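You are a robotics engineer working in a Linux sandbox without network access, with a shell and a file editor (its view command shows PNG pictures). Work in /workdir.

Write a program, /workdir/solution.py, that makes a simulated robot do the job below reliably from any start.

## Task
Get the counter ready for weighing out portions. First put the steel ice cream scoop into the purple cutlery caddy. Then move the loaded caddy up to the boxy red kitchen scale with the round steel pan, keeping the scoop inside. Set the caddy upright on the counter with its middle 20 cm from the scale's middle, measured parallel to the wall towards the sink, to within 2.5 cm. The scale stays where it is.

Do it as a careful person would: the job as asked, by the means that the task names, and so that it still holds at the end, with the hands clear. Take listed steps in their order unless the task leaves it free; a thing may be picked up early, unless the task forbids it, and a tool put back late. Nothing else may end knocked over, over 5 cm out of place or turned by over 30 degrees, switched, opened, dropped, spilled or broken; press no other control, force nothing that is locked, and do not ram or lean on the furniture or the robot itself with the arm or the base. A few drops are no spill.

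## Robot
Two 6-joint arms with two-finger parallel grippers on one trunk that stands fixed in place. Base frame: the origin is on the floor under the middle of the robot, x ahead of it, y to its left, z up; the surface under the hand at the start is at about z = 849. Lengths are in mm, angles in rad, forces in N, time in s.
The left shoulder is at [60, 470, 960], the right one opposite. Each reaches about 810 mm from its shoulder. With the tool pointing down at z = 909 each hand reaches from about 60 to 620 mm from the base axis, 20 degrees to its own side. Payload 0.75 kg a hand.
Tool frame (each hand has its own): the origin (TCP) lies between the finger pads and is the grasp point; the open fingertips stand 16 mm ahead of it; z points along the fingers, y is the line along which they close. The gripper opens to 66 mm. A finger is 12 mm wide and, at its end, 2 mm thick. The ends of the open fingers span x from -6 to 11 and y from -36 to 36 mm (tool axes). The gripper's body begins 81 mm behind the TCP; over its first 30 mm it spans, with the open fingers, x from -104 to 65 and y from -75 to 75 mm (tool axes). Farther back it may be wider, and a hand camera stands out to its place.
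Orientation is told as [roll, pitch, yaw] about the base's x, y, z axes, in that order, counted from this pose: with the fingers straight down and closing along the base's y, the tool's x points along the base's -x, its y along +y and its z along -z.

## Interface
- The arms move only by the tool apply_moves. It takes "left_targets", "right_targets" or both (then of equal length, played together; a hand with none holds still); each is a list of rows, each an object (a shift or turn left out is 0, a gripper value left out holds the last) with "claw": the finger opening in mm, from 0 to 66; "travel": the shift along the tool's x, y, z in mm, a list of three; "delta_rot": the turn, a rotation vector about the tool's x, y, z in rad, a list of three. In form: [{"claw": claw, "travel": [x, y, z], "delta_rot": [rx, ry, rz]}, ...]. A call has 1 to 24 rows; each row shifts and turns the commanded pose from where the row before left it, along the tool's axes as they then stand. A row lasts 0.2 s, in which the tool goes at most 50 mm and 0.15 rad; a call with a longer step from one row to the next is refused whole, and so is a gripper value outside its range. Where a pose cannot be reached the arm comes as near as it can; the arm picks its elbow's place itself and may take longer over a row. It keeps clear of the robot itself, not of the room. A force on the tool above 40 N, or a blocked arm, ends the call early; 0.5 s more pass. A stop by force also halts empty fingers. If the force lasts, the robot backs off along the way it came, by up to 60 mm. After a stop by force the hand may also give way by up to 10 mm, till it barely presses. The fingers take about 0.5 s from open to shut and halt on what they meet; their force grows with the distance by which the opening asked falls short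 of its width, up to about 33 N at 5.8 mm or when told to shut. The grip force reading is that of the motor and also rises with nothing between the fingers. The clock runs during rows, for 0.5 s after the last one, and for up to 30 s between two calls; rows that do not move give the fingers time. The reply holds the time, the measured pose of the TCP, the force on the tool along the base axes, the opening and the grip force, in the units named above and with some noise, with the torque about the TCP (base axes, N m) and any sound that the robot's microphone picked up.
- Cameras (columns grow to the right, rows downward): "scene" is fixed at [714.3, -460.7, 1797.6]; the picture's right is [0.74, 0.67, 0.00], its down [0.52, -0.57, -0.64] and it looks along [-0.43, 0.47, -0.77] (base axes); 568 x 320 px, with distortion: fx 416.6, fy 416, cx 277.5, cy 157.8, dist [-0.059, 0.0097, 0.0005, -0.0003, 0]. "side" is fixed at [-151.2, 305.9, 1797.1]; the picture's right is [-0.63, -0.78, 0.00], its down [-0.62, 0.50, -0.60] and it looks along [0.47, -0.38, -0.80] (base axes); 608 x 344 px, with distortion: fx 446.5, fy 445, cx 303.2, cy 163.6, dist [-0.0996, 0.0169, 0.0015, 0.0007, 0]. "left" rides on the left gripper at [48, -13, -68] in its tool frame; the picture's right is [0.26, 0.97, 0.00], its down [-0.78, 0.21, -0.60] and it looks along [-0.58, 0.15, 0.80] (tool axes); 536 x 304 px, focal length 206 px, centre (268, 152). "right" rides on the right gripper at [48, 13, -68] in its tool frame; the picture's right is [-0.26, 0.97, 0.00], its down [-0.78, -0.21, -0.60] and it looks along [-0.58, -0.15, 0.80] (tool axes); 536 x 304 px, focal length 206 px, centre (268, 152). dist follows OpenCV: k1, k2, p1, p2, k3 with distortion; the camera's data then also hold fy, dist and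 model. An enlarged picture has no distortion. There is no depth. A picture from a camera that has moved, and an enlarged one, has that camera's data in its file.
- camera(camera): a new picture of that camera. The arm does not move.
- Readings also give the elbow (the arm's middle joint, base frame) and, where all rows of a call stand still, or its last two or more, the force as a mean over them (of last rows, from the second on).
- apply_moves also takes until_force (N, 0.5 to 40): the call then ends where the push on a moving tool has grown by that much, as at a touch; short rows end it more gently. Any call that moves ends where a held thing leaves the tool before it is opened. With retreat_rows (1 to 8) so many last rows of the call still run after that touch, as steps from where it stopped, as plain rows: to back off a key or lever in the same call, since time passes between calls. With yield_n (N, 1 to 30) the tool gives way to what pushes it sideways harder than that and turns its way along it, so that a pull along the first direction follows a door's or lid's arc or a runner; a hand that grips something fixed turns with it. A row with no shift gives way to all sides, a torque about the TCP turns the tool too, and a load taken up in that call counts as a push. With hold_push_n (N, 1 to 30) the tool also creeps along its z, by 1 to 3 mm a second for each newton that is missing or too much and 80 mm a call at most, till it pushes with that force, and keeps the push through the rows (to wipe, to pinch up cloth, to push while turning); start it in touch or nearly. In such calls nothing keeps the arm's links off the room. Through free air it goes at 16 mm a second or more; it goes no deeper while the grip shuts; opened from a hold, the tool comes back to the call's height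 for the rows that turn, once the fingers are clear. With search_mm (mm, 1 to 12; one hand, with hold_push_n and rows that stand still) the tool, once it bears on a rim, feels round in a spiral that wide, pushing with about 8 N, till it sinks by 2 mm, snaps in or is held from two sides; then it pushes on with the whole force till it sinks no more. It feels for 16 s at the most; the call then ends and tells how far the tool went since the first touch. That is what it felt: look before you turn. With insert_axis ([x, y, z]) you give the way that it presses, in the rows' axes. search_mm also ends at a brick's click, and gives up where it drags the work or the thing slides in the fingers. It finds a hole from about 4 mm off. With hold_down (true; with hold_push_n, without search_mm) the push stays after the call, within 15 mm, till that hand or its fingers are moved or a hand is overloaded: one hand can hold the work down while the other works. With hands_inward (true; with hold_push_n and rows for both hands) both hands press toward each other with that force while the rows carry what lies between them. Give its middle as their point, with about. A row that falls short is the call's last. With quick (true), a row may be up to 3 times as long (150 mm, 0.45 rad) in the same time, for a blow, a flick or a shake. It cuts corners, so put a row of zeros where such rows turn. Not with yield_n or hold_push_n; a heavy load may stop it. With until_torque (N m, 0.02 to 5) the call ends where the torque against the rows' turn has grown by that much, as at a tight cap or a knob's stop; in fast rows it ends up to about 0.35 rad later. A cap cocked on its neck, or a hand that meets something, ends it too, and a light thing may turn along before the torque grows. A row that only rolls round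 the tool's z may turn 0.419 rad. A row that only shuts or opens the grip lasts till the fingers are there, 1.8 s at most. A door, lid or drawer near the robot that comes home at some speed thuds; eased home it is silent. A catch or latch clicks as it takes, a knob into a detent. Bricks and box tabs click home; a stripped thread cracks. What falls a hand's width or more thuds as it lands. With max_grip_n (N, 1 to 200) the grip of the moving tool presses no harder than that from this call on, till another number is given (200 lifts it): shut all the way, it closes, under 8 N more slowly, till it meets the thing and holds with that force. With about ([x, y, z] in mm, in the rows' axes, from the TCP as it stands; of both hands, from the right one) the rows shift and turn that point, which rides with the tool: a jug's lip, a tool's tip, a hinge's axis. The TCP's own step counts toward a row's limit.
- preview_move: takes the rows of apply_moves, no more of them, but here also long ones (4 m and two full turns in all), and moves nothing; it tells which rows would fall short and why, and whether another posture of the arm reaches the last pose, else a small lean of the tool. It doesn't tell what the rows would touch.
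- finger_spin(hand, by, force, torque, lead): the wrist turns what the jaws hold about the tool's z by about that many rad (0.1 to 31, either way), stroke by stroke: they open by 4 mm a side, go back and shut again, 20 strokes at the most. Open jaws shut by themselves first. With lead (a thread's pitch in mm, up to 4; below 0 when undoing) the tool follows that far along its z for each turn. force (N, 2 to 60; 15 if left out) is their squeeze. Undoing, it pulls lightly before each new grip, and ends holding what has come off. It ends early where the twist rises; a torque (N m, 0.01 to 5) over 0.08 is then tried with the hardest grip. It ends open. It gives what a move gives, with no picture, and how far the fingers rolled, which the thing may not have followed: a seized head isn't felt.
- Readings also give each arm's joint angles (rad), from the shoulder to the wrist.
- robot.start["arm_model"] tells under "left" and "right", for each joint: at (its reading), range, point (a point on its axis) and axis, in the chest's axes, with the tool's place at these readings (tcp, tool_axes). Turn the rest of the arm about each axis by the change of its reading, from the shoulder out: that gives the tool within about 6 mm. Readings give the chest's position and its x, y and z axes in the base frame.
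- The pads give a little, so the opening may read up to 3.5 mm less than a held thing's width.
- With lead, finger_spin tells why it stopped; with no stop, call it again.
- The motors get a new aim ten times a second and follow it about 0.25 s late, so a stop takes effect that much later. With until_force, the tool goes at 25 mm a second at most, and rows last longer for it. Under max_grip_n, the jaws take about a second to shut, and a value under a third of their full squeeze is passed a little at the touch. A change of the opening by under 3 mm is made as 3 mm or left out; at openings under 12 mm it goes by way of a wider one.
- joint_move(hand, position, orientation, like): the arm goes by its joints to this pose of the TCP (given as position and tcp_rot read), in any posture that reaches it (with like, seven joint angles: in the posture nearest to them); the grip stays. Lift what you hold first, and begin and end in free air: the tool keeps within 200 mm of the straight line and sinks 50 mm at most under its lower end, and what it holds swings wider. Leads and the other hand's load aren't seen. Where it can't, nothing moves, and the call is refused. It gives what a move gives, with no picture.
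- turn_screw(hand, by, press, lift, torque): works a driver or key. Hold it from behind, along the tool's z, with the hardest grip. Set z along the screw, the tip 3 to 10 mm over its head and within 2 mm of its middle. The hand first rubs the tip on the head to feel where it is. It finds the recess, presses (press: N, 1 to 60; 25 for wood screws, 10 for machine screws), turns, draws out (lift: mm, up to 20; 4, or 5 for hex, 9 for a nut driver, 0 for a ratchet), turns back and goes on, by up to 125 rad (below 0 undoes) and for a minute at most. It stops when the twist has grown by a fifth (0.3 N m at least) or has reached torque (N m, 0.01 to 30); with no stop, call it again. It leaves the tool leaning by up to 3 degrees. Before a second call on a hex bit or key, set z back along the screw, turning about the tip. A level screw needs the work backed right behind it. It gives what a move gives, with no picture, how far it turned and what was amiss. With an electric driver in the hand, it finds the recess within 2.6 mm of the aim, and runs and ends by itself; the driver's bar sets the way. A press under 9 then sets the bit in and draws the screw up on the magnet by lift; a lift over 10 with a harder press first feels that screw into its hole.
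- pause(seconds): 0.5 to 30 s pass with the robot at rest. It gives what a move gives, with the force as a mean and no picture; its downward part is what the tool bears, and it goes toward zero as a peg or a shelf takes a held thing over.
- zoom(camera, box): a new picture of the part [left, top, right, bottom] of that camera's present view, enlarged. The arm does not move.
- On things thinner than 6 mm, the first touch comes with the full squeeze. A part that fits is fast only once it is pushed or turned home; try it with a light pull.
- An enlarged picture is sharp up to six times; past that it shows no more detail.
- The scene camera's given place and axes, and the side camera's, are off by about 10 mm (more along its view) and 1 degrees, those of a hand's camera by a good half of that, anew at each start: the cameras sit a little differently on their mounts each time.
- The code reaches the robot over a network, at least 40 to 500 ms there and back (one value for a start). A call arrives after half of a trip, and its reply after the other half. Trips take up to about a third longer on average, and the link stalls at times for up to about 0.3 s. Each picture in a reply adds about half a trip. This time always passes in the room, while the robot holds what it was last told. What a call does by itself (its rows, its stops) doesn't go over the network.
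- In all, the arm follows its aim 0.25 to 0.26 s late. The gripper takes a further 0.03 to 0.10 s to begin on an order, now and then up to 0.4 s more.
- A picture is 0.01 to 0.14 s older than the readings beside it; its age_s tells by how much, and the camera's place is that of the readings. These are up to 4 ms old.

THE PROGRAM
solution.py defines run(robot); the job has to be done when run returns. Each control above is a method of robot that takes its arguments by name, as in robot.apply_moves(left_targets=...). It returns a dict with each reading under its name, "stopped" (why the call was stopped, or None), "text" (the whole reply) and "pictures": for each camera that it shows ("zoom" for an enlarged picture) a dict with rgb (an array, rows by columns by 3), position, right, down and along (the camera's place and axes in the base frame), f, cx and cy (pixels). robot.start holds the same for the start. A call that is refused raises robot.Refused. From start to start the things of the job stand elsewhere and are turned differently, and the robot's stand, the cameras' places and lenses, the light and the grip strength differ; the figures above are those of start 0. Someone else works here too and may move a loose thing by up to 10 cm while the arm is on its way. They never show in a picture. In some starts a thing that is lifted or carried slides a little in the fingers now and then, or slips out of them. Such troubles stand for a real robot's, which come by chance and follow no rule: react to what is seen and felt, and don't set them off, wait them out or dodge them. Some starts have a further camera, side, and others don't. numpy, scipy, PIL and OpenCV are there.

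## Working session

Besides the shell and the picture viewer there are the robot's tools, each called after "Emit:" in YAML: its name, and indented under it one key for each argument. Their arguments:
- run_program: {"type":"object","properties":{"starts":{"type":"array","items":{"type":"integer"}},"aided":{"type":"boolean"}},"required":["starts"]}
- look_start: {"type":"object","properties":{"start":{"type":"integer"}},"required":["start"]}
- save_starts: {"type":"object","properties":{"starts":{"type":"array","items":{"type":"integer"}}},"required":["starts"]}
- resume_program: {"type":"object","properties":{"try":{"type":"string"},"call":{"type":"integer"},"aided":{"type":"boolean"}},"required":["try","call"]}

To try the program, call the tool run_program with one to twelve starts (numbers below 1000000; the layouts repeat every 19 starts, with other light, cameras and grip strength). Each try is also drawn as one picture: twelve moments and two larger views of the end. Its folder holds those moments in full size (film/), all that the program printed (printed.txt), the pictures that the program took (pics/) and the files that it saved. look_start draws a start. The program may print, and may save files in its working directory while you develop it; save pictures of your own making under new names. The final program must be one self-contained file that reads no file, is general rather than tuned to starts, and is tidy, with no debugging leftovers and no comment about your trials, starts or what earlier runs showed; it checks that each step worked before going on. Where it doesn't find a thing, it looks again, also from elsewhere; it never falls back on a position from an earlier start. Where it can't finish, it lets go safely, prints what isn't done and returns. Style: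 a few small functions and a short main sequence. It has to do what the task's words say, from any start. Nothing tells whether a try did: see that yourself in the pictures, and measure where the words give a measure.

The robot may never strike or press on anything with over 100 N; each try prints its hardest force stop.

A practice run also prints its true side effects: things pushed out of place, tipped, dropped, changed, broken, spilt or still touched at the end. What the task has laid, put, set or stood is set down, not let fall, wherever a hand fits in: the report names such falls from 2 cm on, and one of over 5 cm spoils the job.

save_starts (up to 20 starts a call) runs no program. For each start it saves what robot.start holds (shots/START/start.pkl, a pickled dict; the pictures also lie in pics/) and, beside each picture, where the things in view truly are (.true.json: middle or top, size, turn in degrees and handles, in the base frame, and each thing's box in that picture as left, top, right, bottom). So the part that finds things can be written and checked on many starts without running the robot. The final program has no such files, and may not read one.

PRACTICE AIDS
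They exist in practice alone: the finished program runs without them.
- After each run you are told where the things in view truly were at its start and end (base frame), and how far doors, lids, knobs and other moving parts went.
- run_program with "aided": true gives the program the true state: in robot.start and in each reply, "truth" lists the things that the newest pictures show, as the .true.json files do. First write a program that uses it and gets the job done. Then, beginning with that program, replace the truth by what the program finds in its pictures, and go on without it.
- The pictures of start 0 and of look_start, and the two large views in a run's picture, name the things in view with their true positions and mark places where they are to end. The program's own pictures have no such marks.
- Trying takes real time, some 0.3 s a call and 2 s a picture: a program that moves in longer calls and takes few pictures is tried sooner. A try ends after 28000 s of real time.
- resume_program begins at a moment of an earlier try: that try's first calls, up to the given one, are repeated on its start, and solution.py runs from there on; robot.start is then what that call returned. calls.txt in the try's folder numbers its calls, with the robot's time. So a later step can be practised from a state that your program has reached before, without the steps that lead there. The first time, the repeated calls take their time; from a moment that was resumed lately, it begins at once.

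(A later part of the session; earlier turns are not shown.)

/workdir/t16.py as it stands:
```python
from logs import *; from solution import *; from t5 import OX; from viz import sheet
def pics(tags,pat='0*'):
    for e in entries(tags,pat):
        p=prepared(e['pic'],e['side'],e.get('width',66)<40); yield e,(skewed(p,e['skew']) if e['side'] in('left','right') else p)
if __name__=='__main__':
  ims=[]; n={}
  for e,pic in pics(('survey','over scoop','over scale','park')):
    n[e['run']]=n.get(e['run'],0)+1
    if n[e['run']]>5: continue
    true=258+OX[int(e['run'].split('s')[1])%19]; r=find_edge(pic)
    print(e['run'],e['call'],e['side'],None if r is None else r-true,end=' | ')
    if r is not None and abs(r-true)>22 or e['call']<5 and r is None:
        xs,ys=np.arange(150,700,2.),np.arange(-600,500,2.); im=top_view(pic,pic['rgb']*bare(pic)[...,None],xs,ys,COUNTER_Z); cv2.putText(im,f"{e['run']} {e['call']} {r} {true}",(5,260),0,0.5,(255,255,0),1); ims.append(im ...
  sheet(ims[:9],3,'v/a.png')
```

```bash
cd /workdir && cat p3_see.py p3b_find.py
```

```text
# ---------------------------------------------------------------- seeing

# Where the open fingers may show in the left hand's picture; the right one is its mirror image.
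FINGER_OUTLINES = ([(0, 88), (215, 70), (218, 110), (135, 304), (0, 304)],
                   [(325, 135), (345, 110), (536, 175), (536, 304), (350, 304)])
FINGER_GAP = [(261, 150), (290, 150), (292, 301), (203, 301)]   # what shows between them when they hold the scoop
# Points whose hull is the coloured part of each thing, in the thing's own frame.
HULLS = {"caddy": np.vstack([rounded_ring(67.5, 45, 13, COUNTER_Z + z) for z in (3, 131)]),
         "scale": np.vstack([rounded_ring(75, 75, 19, COUNTER_Z + z) for z in (10, 152)]),
         "cloth": np.array([(x, y, z) for y in (-138, 138) for x, z in
                            ((-130, 1040), (-95, 1085), (-40, 1120), (30, 1134), (156, 1126))], float)}
# What a picture of each thing should show.
OUTLINES = {"caddy": np.vstack([HULLS["caddy"], rounded_ring(75, 52, 13, RIM_Z + 35)]), "scale": HULLS["scale"],
            "scoop": balls([-105, 0, 105], [-30, 30], [AXIS_Z])[:, :3]}
# Where the fits begin, counted from the middle of the coloured patch, and how freely each thing may turn.
FIRST_TRIES = {"caddy": [(0, 0, yaw) for yaw in (0, 0.8, 1.57, -0.8)], "scale": [(0, 0, yaw) for yaw in (0, 0.5, -0.5)],
               "cloth": [(x, 0, 0) for x in (60, 0, -60, -120)]}
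YAW_LEEWAY = {"caddy": 0.5, "scale": 0.5, "cloth": 0.03}
BOWL_MOUTH = frame(BOWL_X, 0, 7, pitch=-0.12)

Sighting = namedtuple("Sighting", "place share outline cost")


def camera_pose(pic):
    pose = np.eye(4)
    pose[:3] = np.column_stack([pic["right"], pic["down"], pic["along"], pic["position"]])
    return pose


def clear_view(camera, shape, holding=False):
    """Mask of the pixels that no finger hides."""
    clear = np.zeros(shape[:2], np.uint8)
    if holding:
        cv2.fillPoly(clear, [np.int32(FINGER_GAP)], 1)
    else:
        clear[2:-2, 2:-2] = 1
    if camera in ("left", "right") and not holding:
        cv2.fillPoly(clear, [np.int32(outline) for outline in FINGER_OUTLINES], 0)
    return (clear[:, ::-1] if camera == "right" else clear) > 0


def prepared(pic, camera, holding=False):
    return dict(pic, camera=camera, pose=camera_pose(pic), clear=clear_view(camera, pic["rgb"].shape, holding))


def skewed(pic, rotvec, lift=0.0):
    """The picture with its camera turned about the point where the fingers meet, and lifted."""
    pose = pic["pose"].copy()
    pivot = pose[:3, 3] + 85 * pose[:3, 2]
    pose[:3, :3] = turn(rotvec) @ pose[:3, :3]
    pose[:3, 3] = pivot - 85 * pose[:3, 2] + [0, 0, lift]
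    return dict(pic, pose=pose)


def project(pic, points):
    local = (points - pic["pose"][..., None, :3, 3]) @ pic["pose"][..., :3, :3]
    u = np.clip(local[..., :2] / np.maximum(local[..., 2:], 1.0), -5, 5)
    if "dist" in pic:
        r2 = np.minimum((u * u).sum(-1, keepdims=True), 1.5)
        u = u * (1 + pic["dist"][0] * r2 + pic["dist"][1] * r2 * r2)
    return u * [pic["f"], pic.get("fy", pic["f"])] + [pic["cx"] - 0.5, pic["cy"] - 0.5]


def rays(pic, pixels):
    u = (pixels + 0.5 - np.array([pic["cx"], pic["cy"]])) / pic["f"]
    ray = np.concatenate([u, np.ones(u.shape[:-1] + (1,))], -1) @ pic["pose"][:3, :3].T
    return ray / np.linalg.norm(ray, axis=-1, keepdims=True)


def circles(pic, centres, radius):
    """Pixels of a circle that faces the camera round each centre."""
    angle = np.radians(np.arange(0, 360, 30))
    circle = np.column_stack([np.cos(angle), np.sin(angle)]) @ pic["pose"][:3, :2].T
    return project(pic, centres[..., None, :] + radius * circle)


def sample(image, pixels):
    """The image's values at the pixels; zero outside it."""
    u, v = np.moveaxis(np.rint(pixels).astype(int), -1, 0)
    inside = (u >= 0) & (v >= 0) & (u < image.shape[1]) & (v < image.shape[0])
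    values = image[v * inside, u * inside]
    values[~inside] = 0
    return values


def camera_skew(pic, expected):
    """The camera's error of orientation, from the room's edges along and across the wall and upright."""
    grey = cv2.cvtColor(pic["rgb"], cv2.COLOR_RGB2GRAY)
    grey = np.clip(150 * np.sqrt(grey / (np.median(grey) + 1)), 0, 255).astype(np.uint8)
    lines = cv2.createLineSegmentDetector(0, 0.9, 0.6, 1.0).detect(grey)[0]
    if lines is None:
        return expected
    lines = lines.reshape(-1, 2, 2).astype(float)
    length = np.linalg.norm(lines[:, 1] - lines[:, 0], axis=1)
    keep = (length > 18) & sample(bare(pic), lines.mean(1))
    lines, length = lines[keep], length[keep]
    normal = np.cross(rays(pic, lines[:, 0]), rays(pic, lines[:, 1]))
    normal /= np.linalg.norm(normal, axis=1, keepdims=True)
    middle = rays(pic, lines.mean(1))

    def misfit(skew, slack):
        back = turn(skew).T
        off = np.abs(normal @ back) / np.sqrt(np.maximum(1 - (middle @ back) ** 2, 0.05))
        off = off.min(1) / (slack * np.hypot(0.003, 0.4 / length))
        return np.r_[off * np.sqrt(np.minimum(length, 120) / 25 / (1 + off * off / 2)), (skew - expected) / 0.03]

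    fits = []
    for start in expected + 0.05 * np.vstack([np.zeros(3), np.eye(3), -np.eye(3)]):
        rough = least_squares(misfit, start, args=(3,), x_scale=0.01, max_nfev=25)
        fits.append(least_squares(misfit, rough.x, args=(1,), x_scale=0.01, max_nfev=25))
    return min(fits, key=lambda fit: fit.cost).x


def tinted(pic, name):
    """Mask of the pixels that have the thing's colour."""
    r, g, b = cv2.GaussianBlur(pic["rgb"].astype(np.float32), (0, 0), 0.7).transpose(2, 0, 1)
    if name == "caddy":
        return np.minimum(r, b) - g > 0.17 * (np.maximum(r, b) + 10)
    if name == "scale":
        return (r - 2 * g + b > 0.3 * (r + 10)) & (b - g < 0.2 * (r - g))
    return b - np.maximum(r, g) > 0.33 * (b + 10)


def bare(pic):
    """Mask of the pixels that show neither a finger nor a coloured thing."""
    coloured = np.any([tinted(pic, name) for name in HULLS], 0).astype(np.uint8)
    coloured = cv2.morphologyEx(coloured, cv2.MORPH_OPEN, np.ones((3, 3)))
    return pic["clear"] & (cv2.dilate(coloured, np.ones((7, 7))) == 0)


def beyond(pixels, shape):
    """How far each pixel lies outside the hull of the shape's pixels."""
    hull = shape[cv2.convexHull(shape.astype(np.float32), returnPoints=False)[:, 0]]
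    edge = np.roll(hull, -1, 0) - hull
    normal = edge[:, ::-1] * [1, -1] / np.maximum(np.hypot(*edge.T), 1e-9)[:, None]
    return (pixels @ normal.T - (hull * normal).sum(1)).max(-1)


def hull_area(pixels):
    return cv2.contourArea(cv2.convexHull(pixels.astype(np.float32))) + 1


def fit_boxes(pic, outlines, starts, leeway):
    """Places that make the things' shapes run along their outlines, parts of which may be hidden."""
    def shapes(v):
        view = skewed(pic, v[:3], v[3])
        return [project(view, moved(standing(p), HULLS[name])) for name, p in zip(outlines, v[4:].reshape(-1, 3))]

    def misfit(v, rough):
        parts = [v[:4] / [0.012, 0.02, 0.012, 8], ((v[4:].reshape(-1, 3) - starts) / leeway).ravel()]
        for outline, shape in zip(outlines.values(), shapes(v)):
            off = (beyond(outline, shape) + 0.75) / (np.sqrt(len(outline)) / 2 if rough else 1)
            off = np.where(off > 0, np.sqrt(np.log1p(off * off)), off / np.sqrt(1 + off * off / 2))
            parts.append(off * np.sqrt(80 / len(off)))
        return np.concatenate(parts)

    v = np.r_[np.zeros(4), np.ravel(starts)]
    for rough in (True, False):
        fit = least_squares(misfit, v, args=(rough,), x_scale=[0.005] * 3 + [3] + [3, 3, 0.03] * len(starts), max_nfev=20)
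        v = fit.x
    return fit.cost, v[4:].reshape(-1, 3), shapes(v)


def near_counter(place):
    return 200 < place[0] < 900 and abs(place[1]) < 850


def find_box(pic, name, guess=None):
    """Where the caddy, the scale or the cloth shows in the picture, or None."""
    mask = cv2.morphologyEx(tinted(pic, name).astype(np.uint8), cv2.MORPH_CLOSE, np.ones((3, 3)))
    blobs = []
    for contour in sorted(cv2.findContours(mask, cv2.RETR_EXTERNAL, cv2.CHAIN_APPROX_NONE)[0], key=cv2.contourArea):
        ray = rays(pic, contour[:, 0].mean(0))
        spot = pic["pose"][:3, 3] + ray * (HULLS[name][:, 2].mean() - pic["pose"][2, 3]) / min(ray[2], -0.01)
        if cv2.contourArea(contour) > 150 and near_counter(spot):
            blobs.append((contour[:, 0].astype(float), spot[:2]))
    if not blobs:
        return None
    pixels = np.vstack([blob for blob, spot in blobs if np.linalg.norm(spot - blobs[-1][1]) < 130])
    outline = pixels[(beyond(pixels, pixels) > -1.5 - len(pixels) / 400) & sample(pic["clear"], pixels)]
    if len(outline) < 25:
        return None
    if guess is None:
        starts = np.r_[blobs[-1][1], 0] + FIRST_TRIES[name]
        fits = [fit_boxes(pic, {name: outline}, [start], [200, 200, YAW_LEEWAY[name]]) for start in starts]
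    else:
        fits = [fit_boxes(pic, {name: outline}, [guess], [15, 15, 0.06])]
    cost, (place,), (shape,) = min(fits, key=lambda fit: fit[0])
    return Sighting(place, hull_area(pixels) / hull_area(shape), outline, cost) if near_counter(place) else None


def top_view(pic, image, xs, ys, z):
    """The image as it would show from straight above, were all of it at height z."""
    points = np.stack(np.broadcast_arrays(xs[:, None], ys, z), -1)
    return cv2.remap(image.astype(np.uint8), project(pic, points).astype(np.float32), None, cv2.INTER_LINEAR)


def find_edge(pic):
    """x of the inner side of the pale strip along the counter's front, or None."""
    xs, ys = np.arange(150, 700, 4.0), np.arange(-600, 500, 10.0)
    grey, seen = (top_view(pic, image, xs, ys, COUNTER_Z) for image in (pic["rgb"].mean(-1), bare(pic)))
    level = np.array([np.quantile(row[ok > 0], 0.25) if ok.sum() > 10 else 0 for row, ok in zip(grey, seen)])
    strip = (level > 1.7 * np.median(level[(xs > 430) & (level > 0)])) & (xs < 430)
    return xs[strip].max() if strip.any() else None


def scoop_stencil(yaw, pitch):
    """The lying scoop from above, on a grid of that pitch: positive on it, negative around it."""
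    x, y = np.meshgrid(*[np.arange(-120, 120.1, pitch)] * 2, indexing="ij")
    along, across = x * np.cos(yaw) + y * np.sin(yaw), y * np.cos(yaw) - x * np.sin(yaw)
    s = np.clip(along, -84, 50)
    handle = np.hypot(along - s, across) - np.interp(s, [-84, -45, -15, 15, 50], [11, 14, 12, 8.5, 8])
    gap = np.minimum(handle, np.hypot(along - BOWL_X, across) - BOWL_R)
    on, around = gap < 0, (gap > 3) & (gap < 17)
    return (on / on.sum() - around / around.sum()).astype(np.float32)


def find_scoop(pic, is_free, guess, reach, pitch, least_seen=1.0):
    """(score, place) of the best match for the lying scoop within reach (x, y, yaw) of the guess.
    What the picture doesn't show of it counts against it only below the share least_seen."""
    xs, ys = (np.arange(m - r - 120, m + r + 120, pitch) for m, r in zip(guess[:2], reach))
    rgb = top_view(pic, pic["rgb"], xs, ys, AXIS_Z)
    seen = (top_view(pic, bare(pic), xs, ys, AXIS_Z) > 0) & is_free(xs, ys)
    if seen.mean() < 0.02:
        return 0.0, None
    filled = np.where(seen[..., None], rgb, np.median(rgb[seen], axis=0).astype(np.uint8))
    smooth = cv2.GaussianBlur(rgb.astype(np.float32), (0, 0), 1.2 / pitch)
    light = np.log((smooth + 8) / (cv2.medianBlur(filled, int(90 / pitch) | 1) + np.float32(8)))
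    small, large = (np.ones((int(size / pitch) | 1,) * 2) for size in (6, 10))
    busy = cv2.morphologyEx(light.mean(-1), cv2.MORPH_GRADIENT, small)
    busy = cv2.erode(cv2.morphologyEx(busy, cv2.MORPH_CLOSE, large), small)
    cool = 1.7 * light[..., 2] - 0.7 * light[..., 0]
    steel = (np.clip(np.maximum(cool / 0.35, busy / 0.45), 0, 1) - 0.45) * seen
    yaws, scores = guess[2] + np.arange(-reach[2], reach[2], np.radians(2 * pitch)), []
    for stencil in (scoop_stencil(yaw, pitch) for yaw in yaws):
        share = cv2.matchTemplate(np.float32(seen), np.abs(stencil) / 2, cv2.TM_CCORR)
        scores.append(cv2.matchTemplate(np.float32(steel), stencil, cv2.TM_CCORR) / np.maximum(share, least_seen))
    k, i, j = np.unravel_index(np.argmax(scores), np.shape(scores))
    return np.max(scores), np.array([xs[i] + 120, ys[j] + 120, yaws[k]])


def find_held_scoop(pic, tool, grip):
    """(score, grip) as the glinting mouth of the bowl shows it; the scoop may have swung in the fingers."""
    swing, aside = grid(np.arange(-0.35, 1.0 - np.arcsin(grip[0, 2]), 0.01), np.arange(-16, 17, 2))   # beyond, the handle hides it
    poses = frame(grip[0, 3], aside, pitch=swing) @ frame(-grip[0, 3])
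    angle, radius = grid(np.radians(np.arange(0, 360, 20)), [11, 21])
    mouth = moved(BOWL_MOUTH, np.column_stack([radius * np.cos(angle), radius * np.sin(angle), 0 * angle]))
    on = project(pic, moved(tool @ np.linalg.inv(grip) @ poses, mouth))
    lip = on[:, (radius == 21) & (np.cos(angle) > -0.2)]
    around = np.concatenate([lip + [0, 5], lip + 0.3 * (lip - on.mean(1, keepdims=True)) + [0, 5]], 1)
    green = cv2.GaussianBlur(pic["rgb"][..., 1].astype(np.float32), (0, 0), 0.7)
    light = np.log((green + 25) / (np.median(green) + 25))
    busy = cv2.morphologyEx(np.maximum(light, 0), cv2.MORPH_GRADIENT, np.ones((1, 7)))
    bright = cv2.morphologyEx(np.uint8(light > 0.05), cv2.MORPH_CLOSE, np.ones((3, 9)))
    steel = np.clip(busy / 0.5, 0, 1) * bright * ~tinted(pic, "caddy")
    scores = sample(steel, on).mean(1) - sample(steel, around).mean(1)
    best = (scores - (aside / 50) ** 2).argmax()
    return scores[best], np.linalg.inv(poses[best]) @ grip


def without_scoop(pic, scoop):
    """The picture with the scoop at that pose blanked out, since its steel mirrors the caddy."""
    mask = np.zeros(pic["clear"].shape, np.uint8)
    for xs, radius in (([-30, 10], 14), ([10, 50], 11), ([BOWL_X], BOWL_R + 1)):
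        pixels = circles(pic, moved(scoop, balls(xs, [0], [0])[:, :3]), radius)
        cv2.fillConvexPoly(mask, cv2.convexHull(np.int32(pixels).reshape(-1, 2)), 1)
    return dict(pic, rgb=pic["rgb"] * (1 - mask[..., None]), clear=pic["clear"] & (cv2.dilate(mask, np.ones((9, 9))) == 0))


def leaning_handles():
    """All the ways the scoop may lean in the caddy, each as points along its handle in the caddy's frame."""
    rim = np.array([(x, y) for x in np.linspace(-52, 52, 11) for y in np.linspace(-30, 30, 7) if abs(x) > 51 or abs(y) > 29])
    rim = np.vstack([rim, rim * [1.12, 1.2]])
    x, y, k = grid(np.linspace(-42, 42, 7), np.linspace(-20, 20, 3), np.arange(len(rim)))
    bowl = np.column_stack([x, y, np.full(len(k), COUNTER_Z + BOWL_R)])
    axis = np.column_stack([rim[k], np.full(len(k), RIM_Z)]) - bowl
    axis /= np.linalg.norm(axis, axis=1, keepdims=True)
    return (bowl[:, None] + np.linspace(75, 155, 5)[:, None] * axis[:, None])[axis[:, 2] < 0.97]


def handle_scores(pic, handles):
    """For each way of leaning, how well a bright, cool handle shows there, and not beside or beyond it."""
    rgb = cv2.GaussianBlur(pic["rgb"].astype(np.float32), (0, 0), 1) + 10
    r, g, b = np.log(rgb / np.median(rgb[bare(pic)], axis=0)).transpose(2, 0, 1)
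    steel = np.clip(2.5 * np.minimum(b, g + 0.15) - 1.7 * r + 0.2, 0, 1.3) * ~tinted(pic, "caddy") * pic["clear"]
    past_end = 2.35 * handles[:, 4:] - 1.35 * handles[:, 3:4]
    on, beside, past = (np.sort(sample(steel, circles(pic, points, radius)), -1)
                        for points, radius in ((handles[:, 2:], 6), (handles[:, 3:], 21), (past_end, 4)))
    return on.mean((1, 2)) - beside[..., :10].mean((1, 2)) - 0.4 * past.mean((1, 2))
```

```bash
cd /workdir && cat p4_plan.py
```

```text
# ---------------------------------------------------------------- planning

ENOUGH = 40.0   # a margin above this makes a plan no better
LEAST = 8.0     # a plan needs this margin


def scoop_grips(along, leans, flips, best_lean=0):
    """Tool poses in the scoop's frame that take it by the handle, and a cost for each."""
    x, lean, roll, flip = grid(along, np.radians(leans), np.radians([-10, 0, 10]), flips)
    grips = frame(x, roll=roll) @ frame(pitch=lean) @ frame(yaw=flip) @ DOWN
    grips[:, 2, 3] = COUNTER_Z - AXIS_Z - moved(grips, FINGER_ENDS)[..., 2].min(1)
    return grips, 15 * np.abs(lean - np.radians(best_lean)) + 40 * np.abs(roll)


def pick_margin(cell, hand, tools):
    """The margin for coming straight down on the scoop at these tool poses."""
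    solids = cell.solids()
    above = hand.margin(np.stack([raised(tools, 70), backed(tools, 70, 1.2)]), solids, fingers(OPEN)).min(0)
    beside = clearance(moved(tools, fingers(OPEN)[:, :3]), fingers(OPEN)[:, 3], solids[1:])
    return np.min([hand.margin(tools, solids), above, beside], 0)


def ways_in(cell, hand, grips):
    """For each grip, ways of the scoop into the caddy, bowl first: tool poses above, halfway and
    at the bottom, and a merit for each way. Best is a handle that leans into a corner on the sink's
    side, where it leaves the other walls free to grip."""
    lean, corner, spin = grid(np.radians([-22, -11, 11, 22]), [-0.5, 0.5], np.radians(np.arange(0, 360, 15)))
    upended = frame(pitch=np.pi / 2 - lean, yaw=corner) @ frame(roll=spin) @ frame(-BOWL_X)
    stages = ((0, RIM_Z + BOWL_R + 25), (15, RIM_Z - 40), (60, COUNTER_Z + BOWL_R + 4))
    ways = np.stack([standing(cell.places["caddy"]) @ frame(shift * lean, z=z) @ upended for shift, z in stages], 1)
    tools = ways[None] @ grips[:, None, None]
    margin = hand.margin(tools, cell.solids(), fingers(30) - [0, 0, 0, 18]).min(2)
    cost = 60 * (np.radians(22) - np.abs(lean)) + 15 * (ways[:, 0, 1, 0] > 0)
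    return tools, np.where(margin > LEAST, np.minimum(margin, ENOUGH) - cost, -np.inf)


def free_spots(cell):
    """Poses in which the scoop could be laid on the counter."""
    caddy, cloth = cell.places["caddy"], cell.places.get("cloth", [0, 600])
    x, y, yaw = grid(np.arange(70, 330, 30), np.arange(caddy[1] - 240, cloth[1] - 270, 30), np.radians(np.arange(0, 360, 20)))
    spots = frame(cell.edge + x, y, AXIS_Z, yaw=yaw)
    body = moved(spots, SCOOP_BODY[:, :3])
    free = clearance(body, SCOOP_BODY[:, 3], cell.solids()[1:]) > 35
    return spots[free & (body[..., 0].min(1) > cell.edge + 45)]


def plan_scoop(cell):
    """(hand, grip, spot): spot is None if this grip puts the scoop in, else where to lay it for a better one."""
    scoop = standing(cell.places["scoop"], AXIS_Z)
    spots = np.concatenate([scoop[None], free_spots(cell)])
    grips, cost = scoop_grips([-62], [-40, -30, -20], [0], -30)   # these let the camera see the bowl and the caddy
    merit = np.full((2, len(spots), len(grips)), -np.inf)
    for hand, table in zip(cell.hands, merit):
        way_in = ways_in(cell, hand, grips)[1].max(1)
        ok = way_in > -np.inf
        margin = pick_margin(cell, hand, spots[:, None] @ grips[ok])
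        table[:, ok] = np.where(margin > LEAST, np.minimum(margin, way_in[ok] + 10) + 0.2 * way_in[ok] - cost[ok], -np.inf)
    side, k = np.unravel_index(merit[:, 0].argmax(), merit[:, 0].shape)
    best, plan = merit[side, 0, k], (cell.hands[side], grips[k], None)
    good = np.argsort(-merit.max((0, 2)))[:400]
    spots, onward = spots[good], merit.max((0, 2))[good]
    bonus = 0.2 * onward - np.linalg.norm(spots[:, :3, 3] - scoop[:3, 3], axis=1) / 60 - 22
    grips, cost = scoop_grips([-45, -20], [-40, -30, -15, 0, 15, 30, 40], [0, np.pi])
    for hand in cell.hands:
        here = np.minimum(pick_margin(cell, hand, scoop @ grips), ENOUGH)
        for k in np.argsort(cost - here)[:16]:
            margin = np.minimum(pick_margin(cell, hand, spots @ grips[k]), here[k])
            total = np.where(margin > LEAST, np.minimum(margin - cost[k], onward) + bonus, -np.inf)
            if total.max() > best:
                best, plan = total.max(), (hand, grips[k], spots[total.argmax()])
    if best == -np.inf:
        raise Mishap("the scoop can't be brought to the caddy from where it lies")
    return plan


def caddy_grips():
    """Tool poses in the caddy's frame that pinch a wall: as the fingers come down, and once the caddy
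    has turned into line with them; and a cost for each."""
    yaw, shift, depth, lean, twist, flip = grid(np.arange(4) * np.pi / 2, np.arange(-30, 31, 10), [14, 24],
                                                np.radians(np.arange(-50, 51, 10)), np.radians([-16, 0, 16]), [0, np.pi])
    short = np.abs(np.sin(yaw)) > 0.5
    length, across = np.where(short, CADDY_HALF[::-1, None], CADDY_HALF[:, None])
    opened, shut = (frame(yaw=yaw) @ frame(shift, across, RIM_Z - depth, pitch=lean, yaw=angle) @ frame(yaw=flip) @ DOWN
                    for angle in (twist, 0))
    # The leaning inner finger must come out over the next wall.
    fits = length - shift * np.sign(lean) > (depth + 17) * np.tan(np.abs(lean) + 0.28) + 10
    fits &= np.abs(shift) < length - 25
    cost = 12 * np.abs(lean) + 0.35 * np.abs(shift) + 10 * short + 50 * np.abs(twist) - 0.9 * depth
    return opened[fits], shut[fits], cost[fits]


def carry_path(start, end, count):
    """Poses of the caddy on a straight way, just above the counter, from one place to another."""
    x, y, yaw = np.moveaxis(np.linspace(start, end, count), -1, 0)
    twist = (yaw[-1] - yaw[0] + np.pi) % (2 * np.pi) - np.pi
    return frame(x, y, 22.0, yaw=np.linspace(yaw[0], yaw[0] + twist, count))


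def plan_caddy(cell, shift):
    """(hand, opened grip, shut grip, end): the end place is shifted that far, or by as much of it as one
    grip allows, or else drawn nearer for a better grip; and it may be turned."""
    caddy = cell.places["caddy"]
    opened, shut, cost = caddy_grips()
    tools, inner = standing(caddy) @ opened, fingers(PINCH)
    starts = place_of(tools @ np.linalg.inv(shut))
    handle = np.min([clearance(moved(backed(tools, z), inner[:, :3]), inner[:, 3], cell.handle_solids()) for z in (0, 25, 50)], 0)
    others = cell.solids(without="caddy")
    body = np.vstack([CADDY_BODY, np.r_[cell.handle[-1], 13]])
    for way in (shift, 0.75 * shift, 0.5 * shift, 0.25 * shift, [-90, 0], [-50, 30]):
        best, plan = -np.inf, None
        for hand in cell.hands:
            here = hand.margin(np.stack([tools, backed(tools)]), cell.solids()).min(0)
            here = np.minimum(here, 1.5 * handle + 8)
            ok = np.flatnonzero(here > LEAST)
            for yaw in np.radians([0, -20, 20, -45, 45, -70, 70, -90, 90]) if len(ok) else ():
                end = caddy + np.r_[way, yaw]
                path, there = carry_path(starts[ok], end, 7), standing(end) @ shut[ok]
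                margin = hand.margin(np.concatenate([path @ shut[ok], [there, backed(there)]]), others).min(0)
                passing = clearance(moved(path, body[:, :3]), body[:, 3], others).min(0) + 10
                margin = np.min([margin, here[ok], passing], 0)
                merit = np.where(margin > LEAST, np.minimum(margin, ENOUGH) - cost[ok] - 15 * abs(yaw), -np.inf)
                if merit.max() > best:
                    k = ok[merit.argmax()]
                    best, plan = merit.max(), (hand, opened[k], shut[k], end)
        if plan:
            return plan
    raise Mishap("the caddy can't be taken where it stands")


def view_poses(cell, hand, names, steepness):
    """Tool poses from which the hand's camera may look at these things, and a merit for each:
    best are safe and near ones that show them whole, looking down at about that angle."""
    things = [moved(standing(cell.places[name]), OUTLINES[name]) for name in names]
    middle = np.mean([thing.mean(0) for thing in things], 0)
    bearing = np.arctan2(*(middle - hand.shoulder)[1::-1])
    yaw, tilt, distance, ahead = grid(bearing + np.radians(np.arange(-75, 76, 15)), np.radians(np.arange(-10, 61, 10)),
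                                      np.arange(280, 740, 40), [0.2, 0.3, 0.45, 0.6, 0.75])
    tools = frame(pitch=-tilt, yaw=yaw) @ DOWN
    sight = (tools @ frame(pitch=-ahead) @ frame(roll=hand.mount[1, 3] / 90))[:, :3, 2]   # through the fingers' gap
    eyes = middle - distance[:, None] * sight
    tools[:, :3, 3] = eyes - tools[:, :3, :3] @ hand.mount[:3, 3]
    clear = cv2.erode(clear_view(hand.side, hand.lens["rgb"].shape).astype(np.uint8), np.ones((25, 25)))
    seen = sample(clear, project(dict(hand.lens, pose=tools @ hand.mount), np.vstack(things))).mean(1)
    t = np.linspace(0.15, 1, 10)[:, None]
    in_sight = np.min([clearance((1 - t) * thing.mean(0) + t * eyes[:, None], 0, cell.solids(name)[1:])
                       for name, thing in zip(names, things)], 0)
    margin = hand.margin(tools, cell.solids(), hand.front)
    merit = 0.5 * np.minimum(margin, 50) + 200 * seen + 1.5 * np.minimum(in_sight, 55) - distance / 8
    if "scale" in names:   # its pan hides it from above
        x, y, z = (eyes - things[names.index("scale")].mean(0)).T
        merit -= 250 * np.maximum(np.arctan2(z, np.hypot(x, y)) - 0.87, 0)
    return tools, np.where(margin > 22, merit - 50 * np.abs(np.arcsin(-sight[:, 2]) - steepness), -np.inf)
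```

```bash
cd /workdir && cat p5_job.py; cat dev.py; cat mk.sh
```

```text
# ---------------------------------------------------------------- the counter

class Cell:
    """The two hands and what is known of the counter."""

    def __init__(self, robot):
        self.robot = robot
        self.hands = [Hand(robot, "left"), Hand(robot, "right")]
        self.places = {}
        self.edge = None      # x of the counter's front edge
        self.filled = False   # whether the scoop may be in the caddy: let go there, or not on the counter
        self.handle = None    # points of the scoop's handle in the caddy's frame, when last seen there

    def other(self, hand):
        return self.hands[hand is self.hands[0]]

    def handle_solids(self):
        points = [] if self.handle is None else moved(standing(self.places["caddy"]), self.handle)
        return [solid((x, y, 0), 13, 13, z - 13, z + 13, 13) for x, y, z in points]

    def solids(self, without=None):
        """What the arms have to keep clear of; the counter comes first."""
        solids = [solid((0, 0, 0), 2000, 2000, 0, COUNTER_Z - 15), solid((-100, 0, 0), 290, 600, 0, 915)]
        if self.edge is not None:
            solids.append(solid((self.edge + COUNTER_DEPTH + 200, 0, 0), 200, 2000, 0, 2000))
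        if "cloth" in self.places:
            drainer = self.places["cloth"] * [1, 1, 0] + [45, 10, 0]
            solids += [solid(drainer, 195, 192, 0, 1045, 30), solid(drainer + [25, 0, 0], 170, 192, 0, 1135, 30)]
        if "scale" in self.places and without != "scale":
            scale = self.places["scale"]
            solids += [solid(scale, 80, 80, 0, 1020, 10), solid(scale, 102, 102, 1025, 1062, 102)]
        if "caddy" in self.places and without != "caddy":
            top = RIM_Z + 45 * (self.filled and self.handle is None)
            solids += [solid(self.places["caddy"], *(CADDY_HALF + 1.5), 0, top, 8)] + self.handle_solids()[-1:]
        return solids

    def is_free(self, xs, ys):
        """Which points of this grid are open counter."""
        points = np.stack(np.broadcast_arrays(xs[:, None], ys, AXIS_Z), -1)
        return (xs[:, None] > self.edge + 6) & (clearance(points[..., None, :], 0, self.solids()[1:]) > -25)

    def go(self, hand, tool):
        other = self.other(hand)
        elbow, wrist, pose = other.links(other.joints(other.pose())[0])
        parts = ((elbow, 50), ((elbow + wrist) / 2, 60), (wrist, 60), ((wrist + pose[:3, 3]) / 2, 95), (pose[:3, 3], 45))
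        hand.swing(tool, self.solids() + [solid((x, y, 0), r, r, z - r, z + r, r) for (x, y, z), r in parts], self.edge)

    def park(self, hand, inward=0.7, tilt=0.55):
        """Hold the hand high and near its shoulder, turned inward and tilted forward by these angles."""
        side = -np.sign(hand.shoulder[1])
        pose = frame(*(hand.shoulder + [190, side * 120 * inward, 235]), pitch=-tilt, yaw=side * inward) @ DOWN
        if np.linalg.norm(hand.aim - pose) > 2:
            self.go(hand, pose)

    def overviews(self, hands):
        """Pictures of the counter from one place after another."""
        for view in ((0.7, 0.55), None, (0.0, 0.85), (0.0, 0.4), (0.6, 0.2), (1.1, 0.6)):
            for hand in hands if view else ():
                self.park(self.other(hand))
                self.park(hand, *view)
                yield hand.picture()
            for camera in () if view else sorted(set(self.robot.start["pictures"]) - {"left", "right"}):
                for hand in self.hands:
                    self.park(hand)
                yield prepared(self.robot.camera(camera=camera)["pictures"][camera], camera)

    def close_views(self, names, hands, steepness, count):
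        """That many pictures of these things, each from the best new place."""
        options = [(hand, *view_poses(self, hand, names, steepness)) for hand in hands]
        for _ in range(count):
            for hand, tools, merit in options:
                merit[np.linalg.norm((tools - hand.pose())[:, :3, 3], axis=1) < 70] -= 100
            hand, tools, merit = max(options, key=lambda option: option[2].max())
            if merit.max() > -np.inf:
                self.park(self.other(hand))
                self.go(hand, tools[merit.argmax()])
                yield hand.picture()


def spot(cell, pic, name, close):
    """The thing's place if the picture shows it well enough, else None."""
    if name != "scoop":
        seen = find_box(pic, name)
        return seen.place if seen and seen.share > 0.6 and seen.cost < 45 else None
    if close:
        score, place = find_scoop(pic, cell.is_free, cell.places["scoop"], (130, 130, np.pi), 2, 0.85)
    else:
        score, place = find_scoop(pic, cell.is_free, (cell.edge + 240, -60, 0), (240, 440, np.pi), 3)
    return place if score > (0.5 if close else 0.38) else None


def survey(cell):
    """Find the counter's edge and, each from its best picture, the things that stand on it."""
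    edges, best = [], dict.fromkeys(HULLS, 0.0)
    for pic in cell.overviews(cell.hands):
        edges += filter(None, [find_edge(pic)])
        for name in HULLS:
            seen = find_box(pic, name)
            worth = min(seen.share, 1) - seen.cost / 100 - 0.3 * (pic["camera"] not in ("left", "right")) if seen else 0
            if worth > best[name]:
                best[name], cell.places[name] = worth, seen.place
        if len(edges) >= 3 and min(best.values()) > 0.2 and best["cloth"] > 0.7:
            break
    if not (edges and best["caddy"] and best["scale"]):
        raise Mishap("the counter's edge, the caddy or the scale wasn't found")
    cell.edge = np.median(edges)


def locate(cell, name, hands):
    """Look closely at the thing, where it was last or else wherever it seems to be; returns the picture."""
    known = dict(cell.places)
    for place in chain([known.get(name)], (spot(cell, pic, name, False) for pic in cell.overviews(hands))):
        if place is not None:
            cell.places[name] = place
            for pic in cell.close_views([name], hands, 0.8 if name == "scale" else 1.25, 1):
                place = spot(cell, pic, name, True)
                if place is not None:
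                    cell.places[name] = place
                    return pic
            cell.places = dict(known)
    raise Mishap("the %s wasn't found" % name)


def scoop_is_in_caddy(cell):
    """Find the caddy and, if the scoop may be in it, see from two sides or more how its handle leans."""
    cell.handle = None
    first = locate(cell, "caddy", cell.hands)
    handles, scores = leaning_handles(), []
    for pic in chain([first], cell.close_views(["caddy"], cell.hands, 1.0, 3)) if cell.filled else ():
        seen = find_box(pic, "caddy", cell.places["caddy"])
        scores += [handle_scores(pic, moved(standing(seen.place), handles))] if seen else []
        if len(scores) > 1:
            best_two = np.sort(scores, 0)[-2:].mean(0)
            if best_two.max() > 0.55 - 0.05 * len(scores):
                cell.handle = handles[best_two.argmax()]
                return True
    return False


def way_to_goal(cell):
    """The shift that the caddy still needs, from two pictures that show it together with the scale and agree."""
    names, shifts = ["caddy", "scale"], []
    nearest = min(cell.hands, key=lambda hand: abs(hand.shoulder[1] - cell.places["scale"][1]))
    for pic in cell.close_views(names, [nearest], 0.85, 4):
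        seen = [find_box(pic, name) for name in names]
        if not all(s and s.share > 0.6 for s in seen):
            continue
        outlines = {name: s.outline for name, s in zip(names, seen)}
        cost, (caddy, scale), _ = fit_boxes(pic, outlines, [s.place for s in seen], [200, 200, 0.5])
        if cost < 48:
            cell.places["scale"] = scale
            shift = (scale - caddy)[:2] + GOAL_OFFSET
            for earlier in shifts:
                if np.linalg.norm(shift - earlier) < 12:
                    return (shift + earlier) / 2
            shifts.append(shift)
    if shifts:
        return np.median(shifts, axis=0)
    locate(cell, "scale", cell.hands)
    return (cell.places["scale"] - cell.places["caddy"])[:2] + GOAL_OFFSET


# ---------------------------------------------------------------- the job

def pick_scoop(cell, hand, grip):
    """Take the scoop by its handle and lift it."""
    scoop = standing(cell.places["scoop"], AXIS_Z)
    cell.park(cell.other(hand))
    cell.go(hand, backed(scoop @ grip, 70, 1.2))
    hand.settle(backed(scoop @ grip, 70, 1.2), 6)
    score, place = find_scoop(hand.picture(), cell.is_free, cell.places["scoop"], (32, 32, 0.16), 1.5, 0.5)
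    if score < 0.49:
        raise Mishap("the scoop no longer lies where it was seen")
    scoop = scoop @ frame(y=(np.linalg.inv(scoop) @ standing(place, AXIS_Z) @ grip - grip)[1, 3])
    hand.settle(raised(scoop @ grip, 45), 8)
    hand.claw(56)
    if hand.touch_down(scoop @ grip) > 16:
        raise Mishap("the fingers didn't get down to the scoop")
    hand.claw(0)
    if not 15 < hand.width() < 33:
        raise Mishap("the fingers didn't close on the scoop's handle")
    swung = [frame(grip[0, 3], pitch=angle) @ frame(-grip[0, 3]) for angle in (0, 0.25, 0.5)]
    hand.front = np.vstack([fingers(30)] + [carried(SCOOP_BODY, np.linalg.inv(pose) @ grip) for pose in swung])
    hand.origin = scoop @ grip
    hand.settle(raised(hand.origin, 70), 15)


def lay_scoop(cell, hand, tool):
    cell.go(hand, raised(tool, 70))
    hand.settle(raised(tool, 50), 8)
    hand.touch_down(tool)
    hand.release(50)


def sight_caddy(cell, hand, pic):
    """Correct the caddy's place by what the holding hand sees; if that is too little, the other hand looks first."""
    seen = find_box(pic, "caddy", cell.places["caddy"])
    if not (seen and seen.cost < 40 and hull_area(seen.outline) > 330):
        locate(cell, "caddy", [cell.other(hand)])
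        cell.park(cell.other(hand))
        seen = find_box(pic, "caddy", cell.places["caddy"])
    if seen and seen.cost < 40:
        cell.places["caddy"] = seen.place


def aim_scoop(cell, hand, grip):
    """Bring the bowl over the middle of the caddy, going by what the hand sees; returns the way in."""
    held = grip
    for looks in range(6):
        (ways,), (merit,) = ways_in(cell, hand, held[None])
        if merit.max() == -np.inf:
            raise Mishap("the scoop can't be put into the caddy with this grip")
        turning = np.linalg.norm((ways[:, 0] - hand.pose())[:, :3, :3], axis=(1, 2))
        best = (merit - 40 * looks * turning).argmax()
        bowl = moved(np.stack([hand.pose(), ways[best, 0]]) @ np.linalg.inv(held), SCOOP_BODY[-1:, :3])
        if looks and np.linalg.norm((bowl[0] - bowl[1])[0, :2]) < 6 + looks and turning[best] < 0.3:
            return ways[best]
        cell.go(hand, ways[best, 0])
        hand.settle(ways[best, 0])
        pic = hand.picture()
        score, held = find_held_scoop(pic, hand.pose(), grip)
        if score < 0.15:
            raise Mishap("the scoop's bowl doesn't show in the hand")
        hand.front = np.vstack([fingers(30), carried(SCOOP_BODY, held)])
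        sight_caddy(cell, hand, without_scoop(pic, hand.pose() @ np.linalg.inv(held)))
    raise Mishap("the scoop couldn't be brought over the caddy")


def insert_scoop(cell, hand, grip):
    """Lower the scoop till its bowl stands on the caddy's floor, and let go."""
    above, halfway, bottom = aim_scoop(cell, hand, grip)
    try:
        hand.nudge(raised(above, -20))
        hand.nudge(halfway)
        if hand.touch_down(bottom) > 35:
            raise Mishap("the scoop didn't go down into the caddy")
    except Mishap:
        hand.settle(above, 10)
        raise
    hand.claw(45)
    cell.filled, hand.front, hand.origin = True, fingers(OPEN), None
    clear = raised(hand.pose(), 20)
    hand.settle(clear, 8)
    hand.settle(raised(clear, 15) @ frame(z=-60), 12)
    hand.claw(OPEN)


def fetch_scoop(cell):
    """Put the scoop into the caddy, or first lay it where it can be gripped for that."""
    try:
        pic = locate(cell, "scoop", cell.hands)
    except Mishap:
        cell.filled = True
        raise
    cell.filled = False
    hand, grip, spot = plan_scoop(cell)
    if pic["camera"] != hand.side:
        locate(cell, "scoop", [hand])
        hand, grip, spot = plan_scoop(cell)
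    pick_scoop(cell, hand, grip)
    if spot is None:
        insert_scoop(cell, hand, grip)
    else:
        lay_scoop(cell, hand, spot @ grip)
        cell.places["scoop"] = place_of(spot)


def move_caddy(cell, shift):
    """Pinch a wall of the caddy, carry it by shift and set it down."""
    hand, opened, shut, end = plan_caddy(cell, shift)
    before = cell.places["caddy"]
    cell.park(cell.other(hand))
    cell.go(hand, backed(standing(before) @ opened))
    hand.settle(backed(standing(before) @ opened), 6)
    seen = find_box(hand.picture(), "caddy", before)
    if not seen or seen.cost > 35 or np.linalg.norm((seen.place - before) * [1, 1, 200]) > 40:
        raise Mishap("the caddy no longer stands where it was seen")
    tool, end = standing(seen.place) @ opened, end + (seen.place - before) * [1, 1, 0]
    hand.claw(PINCH)
    for height in (45, 20, 0):
        hand.settle(backed(tool, height), 5)
    hand.claw(0)
    if not 0.8 < hand.width() < 13:
        raise Mishap("the fingers didn't close on the caddy's wall")
    start = place_of(tool @ np.linalg.inv(shut))
    for pose in carry_path(start, end, int(np.linalg.norm((end - start)[:2]) / 50) + 3):
        hand.settle(pose @ shut, 7)
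        cell.places["caddy"] = place_of(pose)
    hand.settle(pose @ shut, 3)
    hand.touch_down(standing(end) @ shut)
    hand.release(36)


def let_go(cell):
    """After a mishap: put down what a hand still holds, open it and lift it clear."""
    for hand in cell.hands:
        if hand.width() > 13 and hand.origin is not None:
            lay_scoop(cell, hand, hand.origin)
        elif 0.8 < hand.width() < 13:
            hand.touch_down(raised(hand.pose(), -20))
        if hand.width() < OPEN - 4:
            hand.release(max(36, hand.width() + 6) if hand.width() > 0.8 else 0)


def run(robot):
    cell = Cell(robot)
    undone = "The scoop isn't in the caddy, and the caddy isn't at the scale."
    for _ in range(30):
        try:
            let_go(cell)
            if cell.edge is None:
                survey(cell)
                locate(cell, "scale", cell.hands)
            if not scoop_is_in_caddy(cell):
                fetch_scoop(cell)
                continue
            undone = "The loaded caddy isn't at its place by the scale."
            shift = way_to_goal(cell)
            if np.linalg.norm(shift) < 15:
                undone = None
                break
            move_caddy(cell, shift)
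        except (Mishap, robot.Refused) as trouble:
            print("Trying again:", trouble)
    with suppress(Mishap, robot.Refused):
        let_go(cell)
        for hand in cell.hands:
            cell.park(hand)
    print(undone or "Done.")


# ======== development wrapper
import pickle, time, traceback, inspect, io, builtins
LOG=[]; TRUE={}; NCALL=[0]; CELL=[]; FORCES=[]; LAST={}
NAMES={'scoop':'ice cream scoop','caddy':'purple cutlery caddy','scale':'scale pan','cloth':'blue dish cloth'}
TXT=[None]
def say(*a):
    if TXT[0]: builtins.print(' '.join(str(x) for x in a).replace('.0,',',').replace('.0]',']').replace(', ',','),file=TXT[0],flush=True)
def ii(v): return np.round(v).astype(int).tolist()
def where():
    n=[f.function for f in inspect.stack(0)]
    for k in('aim_scoop','way_to_goal','survey','locate','scoop_is_in_caddy','pick_scoop','move_caddy','lay_scoop','insert_scoop','let_go','run'):
        if k in n:
            if k=='locate' or (k=='aim_scoop' and 'locate' in n): return ('over ' if 'overviews' in n else 'look ')+[f.frame.f_locals['name'] for f in inspect.stack(0) if f.function=='locate'][0]
            return k
class Spy:
    def __init__(s,r): s.r=r; s.start=r.start; s.Refused=r.Refused; s.take(r.start)
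    def take(s,res):
        for t in res.get('truth',[]): TRUE[t['name']]=t
    def __getattr__(s,n):
        def f(**k):
            try: res=getattr(s.r,n)(**k)
            except s.Refused as e: say(NCALL[0],'REFUSED',n,str(e)[:150]); raise
            NCALL[0]+=1; s.take(res)
            if NCALL[0]>520: raise RuntimeError('dev cap')
            if res['stopped']: say(NCALL[0],'STOP',res['stopped'][:90],res['left_contact_force'],res['right_contact_force'])
            if n=='apply_moves':
                sd='left' if 'left_targets' in k else 'right'; FORCES.append((res[sd+'_joint angles'],res[sd+'_contact_force'],res['stopped']))
                for key in res:
                    if any(w in key for w in('sound','heard','short','reach')): say(NCALL[0],where(),key[:30],str(res[key])[:90])
            if n=='camera':
                c=k['camera']; h=[h for h in CELL[0].hands if h.side==c]
                LOG.append(dict(tag=where(),side=c,pic=res['pictures'][c],T=dict(TRUE),call=NCALL[0],places=dict(CELL[0].places),skew=np.zeros(3),edge=CELL[0].edge))
            return res
        return f
def true_place(n):
    t=TRUE.get(NAMES[n]); return None if t is None else np.array([*t['centre'][:2],np.radians(t.get('yaw',0))])
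def err(n,p):
    t=true_place(n) if AIDED[0] else None
    if p is None: return None
    if t is None: return ii(p*[1,1,57.3])
    per={'scoop':360,'caddy':180}.get(n,90); return 'e',ii(np.r_[(p-t)[:2],(np.degrees(p[2]-t[2])+per/2)%per-per/2])
def state():
    s=TRUE.get(NAMES['scoop']); c=TRUE.get(NAMES['caddy'])
    return f"S{s['centre']} y{s['yaw']:.0f} t{s['tilt']} C{c['centre']} y{c['yaw']:.0f} t{c['tilt']}" if s and c else ''
def wrap(obj,name,after):
    g=obj[name] if isinstance(obj,dict) else getattr(obj,name)
    def f(*a,**k):
        r=g(*a,**k); after(r,*a); return r
    obj.__setitem__(name,f) if isinstance(obj,dict) else setattr(obj,name,f)
AIDED=[False]; G=globals()
def _pic(r,h): LOG[-1].update(skew=h.skew,pose=rotated(h.pose(),-h.skew),width=h.width())
def _claw(r,h,o):
    if o!=OPEN: say(NCALL[0],where(),h.side[0],'claw',round(o),f"w{h.width()}",ii(h.pose()[:3,3]),f"lag{h.pose()[2,3]-h.aim[2,3]:.0f}",state())
def tag(): return f"{NCALL[0]} {LOG[-1]['tag']} {LOG[-1]['side']}" if LOG else ''
def _box(r,pic,name,guess=None):
    if r is not None and LOG[-1]['tag'] not in('way_to_goal','survey') or r is None and LOG[-1]['tag']!='survey': say(tag(),name,r and (err(name,r.place),f"sh{r.share:.2f} c{r.cost:.0f}"))
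def _held(r,pic,tool,grip):
    LOG[-1]['grip']=grip; rel=r[1]@np.linalg.inv(grip); x=''
    if AIDED[0]:
        t=TRUE[NAMES['scoop']]; c=np.array(t['centre']); u=c-t['handles'][0]; x=('bowl-caddy',ii((c+71*u/np.linalg.norm(u)-TRUE[NAMES['caddy']]['centre'])[:2]))
    say(tag(),f"held {r[0]:.2f} swing {np.degrees(np.arctan2(rel[2,0],rel[0,0])):.0f}",x)
def _fit(r,pic,o,*a):
    if len(o)==2: say(tag(),'pair',ii((r[1][1]-r[1][0])[:2]+GOAL_OFFSET),f"c{r[0]:.0f}",('true',ii((true_place('scale')-true_place('caddy'))[:2]+GOAL_OFFSET)) if AIDED[0] else '')
def _grip(g): return ii(g[:3,3]),np.round(g[:3,2],2).tolist(),'x',ii(g[:3,0])
def _in(r,c):
    if not c.filled: return
    x=''
    if AIDED[0] and r:
        t=TRUE[NAMES['scoop']]; m=np.array(t['centre']); u=np.array(t['handles'][0])-m
        x=('herr',ii(moved(standing(c.places['caddy']),c.handle)[-1]-m-84*u/np.linalg.norm(u)),state())
    say(NCALL[0],'in caddy',r,ii(c.handle[-1]) if r else '',x)
def instrument():
    wrap(Hand,'picture',_pic); wrap(Hand,'claw',_claw); wrap(Cell,'__init__',lambda r,c,rb:CELL.append(c))
    wrap(Hand,'touch_down',lambda r,h,g:LAST.update(td=r) or say(NCALL[0],where(),f"touch {r:.0f}"))
    wrap(G,'find_box',_box); wrap(G,'find_held_scoop',_held); wrap(G,'fit_boxes',_fit)
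    wrap(G,'find_scoop',lambda r,*a:say(tag(),f"scoop {r[0]:.2f}",err('scoop',r[1])))
    wrap(G,'handle_scores',lambda r,p,h:say(tag(),f"handle {r.max():.2f}",ii(h[r.argmax(),-1])))
    wrap(G,'scoop_is_in_caddy',_in)
    wrap(G,'survey',lambda r,c:say(NCALL[0],'survey edge',c.edge,*[(n,err(n,p)) for n,p in c.places.items()]))
    wrap(G,'plan_scoop',lambda r,c:say('plan',r[0].side,*_grip(r[1]),None if r[2] is None else np.round(r[2][:2,[3,0]],1).tolist()))
    wrap(G,'plan_caddy',lambda r,c,s:say('plan',r[0].side,*_grip(r[1]),'twisted'*(not np.allclose(r[1],r[2])),ii((r[3]-c.places['caddy'])*[1,1,57.3])))
    G['print']=lambda *a:say(NCALL[0],'PRINT',*a)
real_run=run
def run(robot):
    TXT[0]=open('log.txt','w'); AIDED[0]='truth' in robot.start; instrument()
    try: real_run(Spy(robot))
    except Exception: say(traceback.format_exc()); builtins.print('CRASH')
    pickle.dump(LOG,open('log.pkl','wb')); pickle.dump(FORCES,open('forces.pkl','wb'))
#!/bin/sh
cat p1_geom.py p2_hand.py p3_see.py p3b_find.py p4_plan.py p5_job.py > final.py
cat final.py dev.py > solution.py
```

```bash
cd /workdir && cat t29.py; echo ------; cat t30.py; echo -----; cat t5.py; echo ----; cat rep2.sh; cat show.py; ls shots | head -50; nproc
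```

```text
from t16 import *
import collections
CY={0:568,1:568,2:518,3:468,4:468,5:518,6:518,7:518,8:518,9:518,10:468,11:518,12:518,13:518,14:518,15:518,16:518,17:518,18:568}
def collect():
    n=collections.Counter(); out=[]
    for e,pic in pics(('survey','over scoop','look scoop'),'01[0-9]*'):
        s=int(e['run'].split('s')[1])%19; key=(e['run'],e['tag']); n[key]+=1
        if n[key]>(6 if e['tag']=='survey' else 1) or e['run'][:3] in('011','015'): continue
        out.append((e['run'],e['call'],e['tag'],pic,np.array([589+OX[s],CY[s],0.])))
    return out
if __name__=='__main__':
  D=collect(); pickle.dump(D,open('v/cloth.pkl','wb')); last=None
  for run,call,tag,pic,t in D:
    s=find_box(pic,'cloth')
    if run!=last: print('\n'+run,end=' '); last=run
    if s and s.share>0.3: print(f"{pic['camera'][:2]}{call}{tag[0]} {ii((s.place-t)[:2])} {s.share:.2f} c{s.cost:.0f}".replace(', ',','),end=' | ')
------
from t5 import *
from t29 import CY
rng=np.random.default_rng(int(sys.argv[1])); N=int(sys.argv[2]); bad=0; tot=0
for s in map(int,sys.argv[3:]) if len(sys.argv)>3 else range(19):
    cell=mkcell(s); cell.places['cloth']=np.array([589+OX[s],CY[s],0.]); p0=cell.places['scoop'].copy(); out=[]
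    for k in range(N):
        a=rng.uniform(0,6.283); p=p0+np.r_[rng.uniform(50,100)*np.array([np.cos(a),np.sin(a)]),rng.normal()*.15]
        body=moved(standing(p,AXIS_Z),SCOOP_BODY[:,:3])
        if clearance(body,SCOOP_BODY[:,3],cell.solids()[1:])<10 or body[:,0].min()<cell.edge+15: continue
        cell.places['scoop']=p; tot+=1
        try: plan_scoop(cell)
        except Mishap: bad+=1; out.append(ii(p*[1,1,57.3]))
    if out: print(s,out,flush=True)
print(bad,tot)
-----
import sys,time
from data import *
from solution import *
from solution import _grip
OX={0:0,1:0,2:50,3:0,4:100,5:100,6:50,7:50,8:100,9:0,10:0,11:50,12:100,13:50,14:50,15:50,16:100,17:50,18:50}
class Rb: pass
def mkcell(s):
    d,T=load(s); r=Rb(); r.start=d; cell=Cell(r); TRUE.clear(); TRUE.update(T)
    for n in NAMES:
        if NAMES[n] in T: cell.places[n]=true_place(n)
    cell.places.setdefault('cloth',np.array([589+OX[s],518,0.])); cell.places.setdefault('scale',np.array([572,-577,0.])); cell.edge=258+OX[s]
    return cell
if __name__=='__main__':
  for s in range(19):
    cell=mkcell(s); t=time.time()
    try:
        hand,grip,spot=plan_scoop(cell); out=[hand.side[0],_grip(grip)[1],None if spot is None else ii(spot[:2,3]),round(time.time()-t,1)]
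        if spot is not None:
            cell.places['scoop']=np.r_[spot[:2,3],np.arctan2(spot[1,0],spot[0,0])]; hand,grip,spot=plan_scoop(cell); out+=['then',hand.side[0],_grip(grip)[1],spot is None]
        w,m=ways_in(cell,hand,grip[None]); u=-(w[0,m[0].argmax(),0]@np.linalg.inv(grip))[:2,0]; out+=['in',round(m.max()),np.round(u,2),'pick',pick_margin(cell,hand,(standing(cell.places['scoop'],AXIS_Z)@grip)[None]).round()]
    except Mishap as e: out=[e]
    print(s,*out)
----
#!/bin/sh
for d in runs/$1*; do echo "== $d"; grep -E "PRINT|plan|in caddy|STOP|REFUSED|held|None|pair|Error|touch (-?[1-9][0-9])" $d/log.txt | sed 's/stopped in row//; s/; the commanded.*//; s/way_to_goal //' | cut -c1-130; done
import sys,pickle,glob
from viz import *
ims=[]
for a in sys.argv[2:]:
    run,calls=a.split(':'); n,s=run.split('_'); L=pickle.load(open(f'runs/{int(n):03d}_start{s}/log.pkl','rb'))
    for c in calls.split(','):
        e=[e for e in L if e['call']==int(c)][0]
        im=cv2.resize(e['pic']['rgb'],(536,304)); cv2.putText(im,f"{run} {c} {e['tag']} {e['side']}",(5,298),0,0.5,(255,255,0),1); ims.append(im)
sheet(ims,int(sys.argv[1]),'v/a.png')
0
1
10
11
12
13
14
15
16
17
18
19
2
20
21
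22
23
24
25
26
27
28
29
3
30
31
32
33
34
35
36
37
4
5
6
7
8
9
2
```

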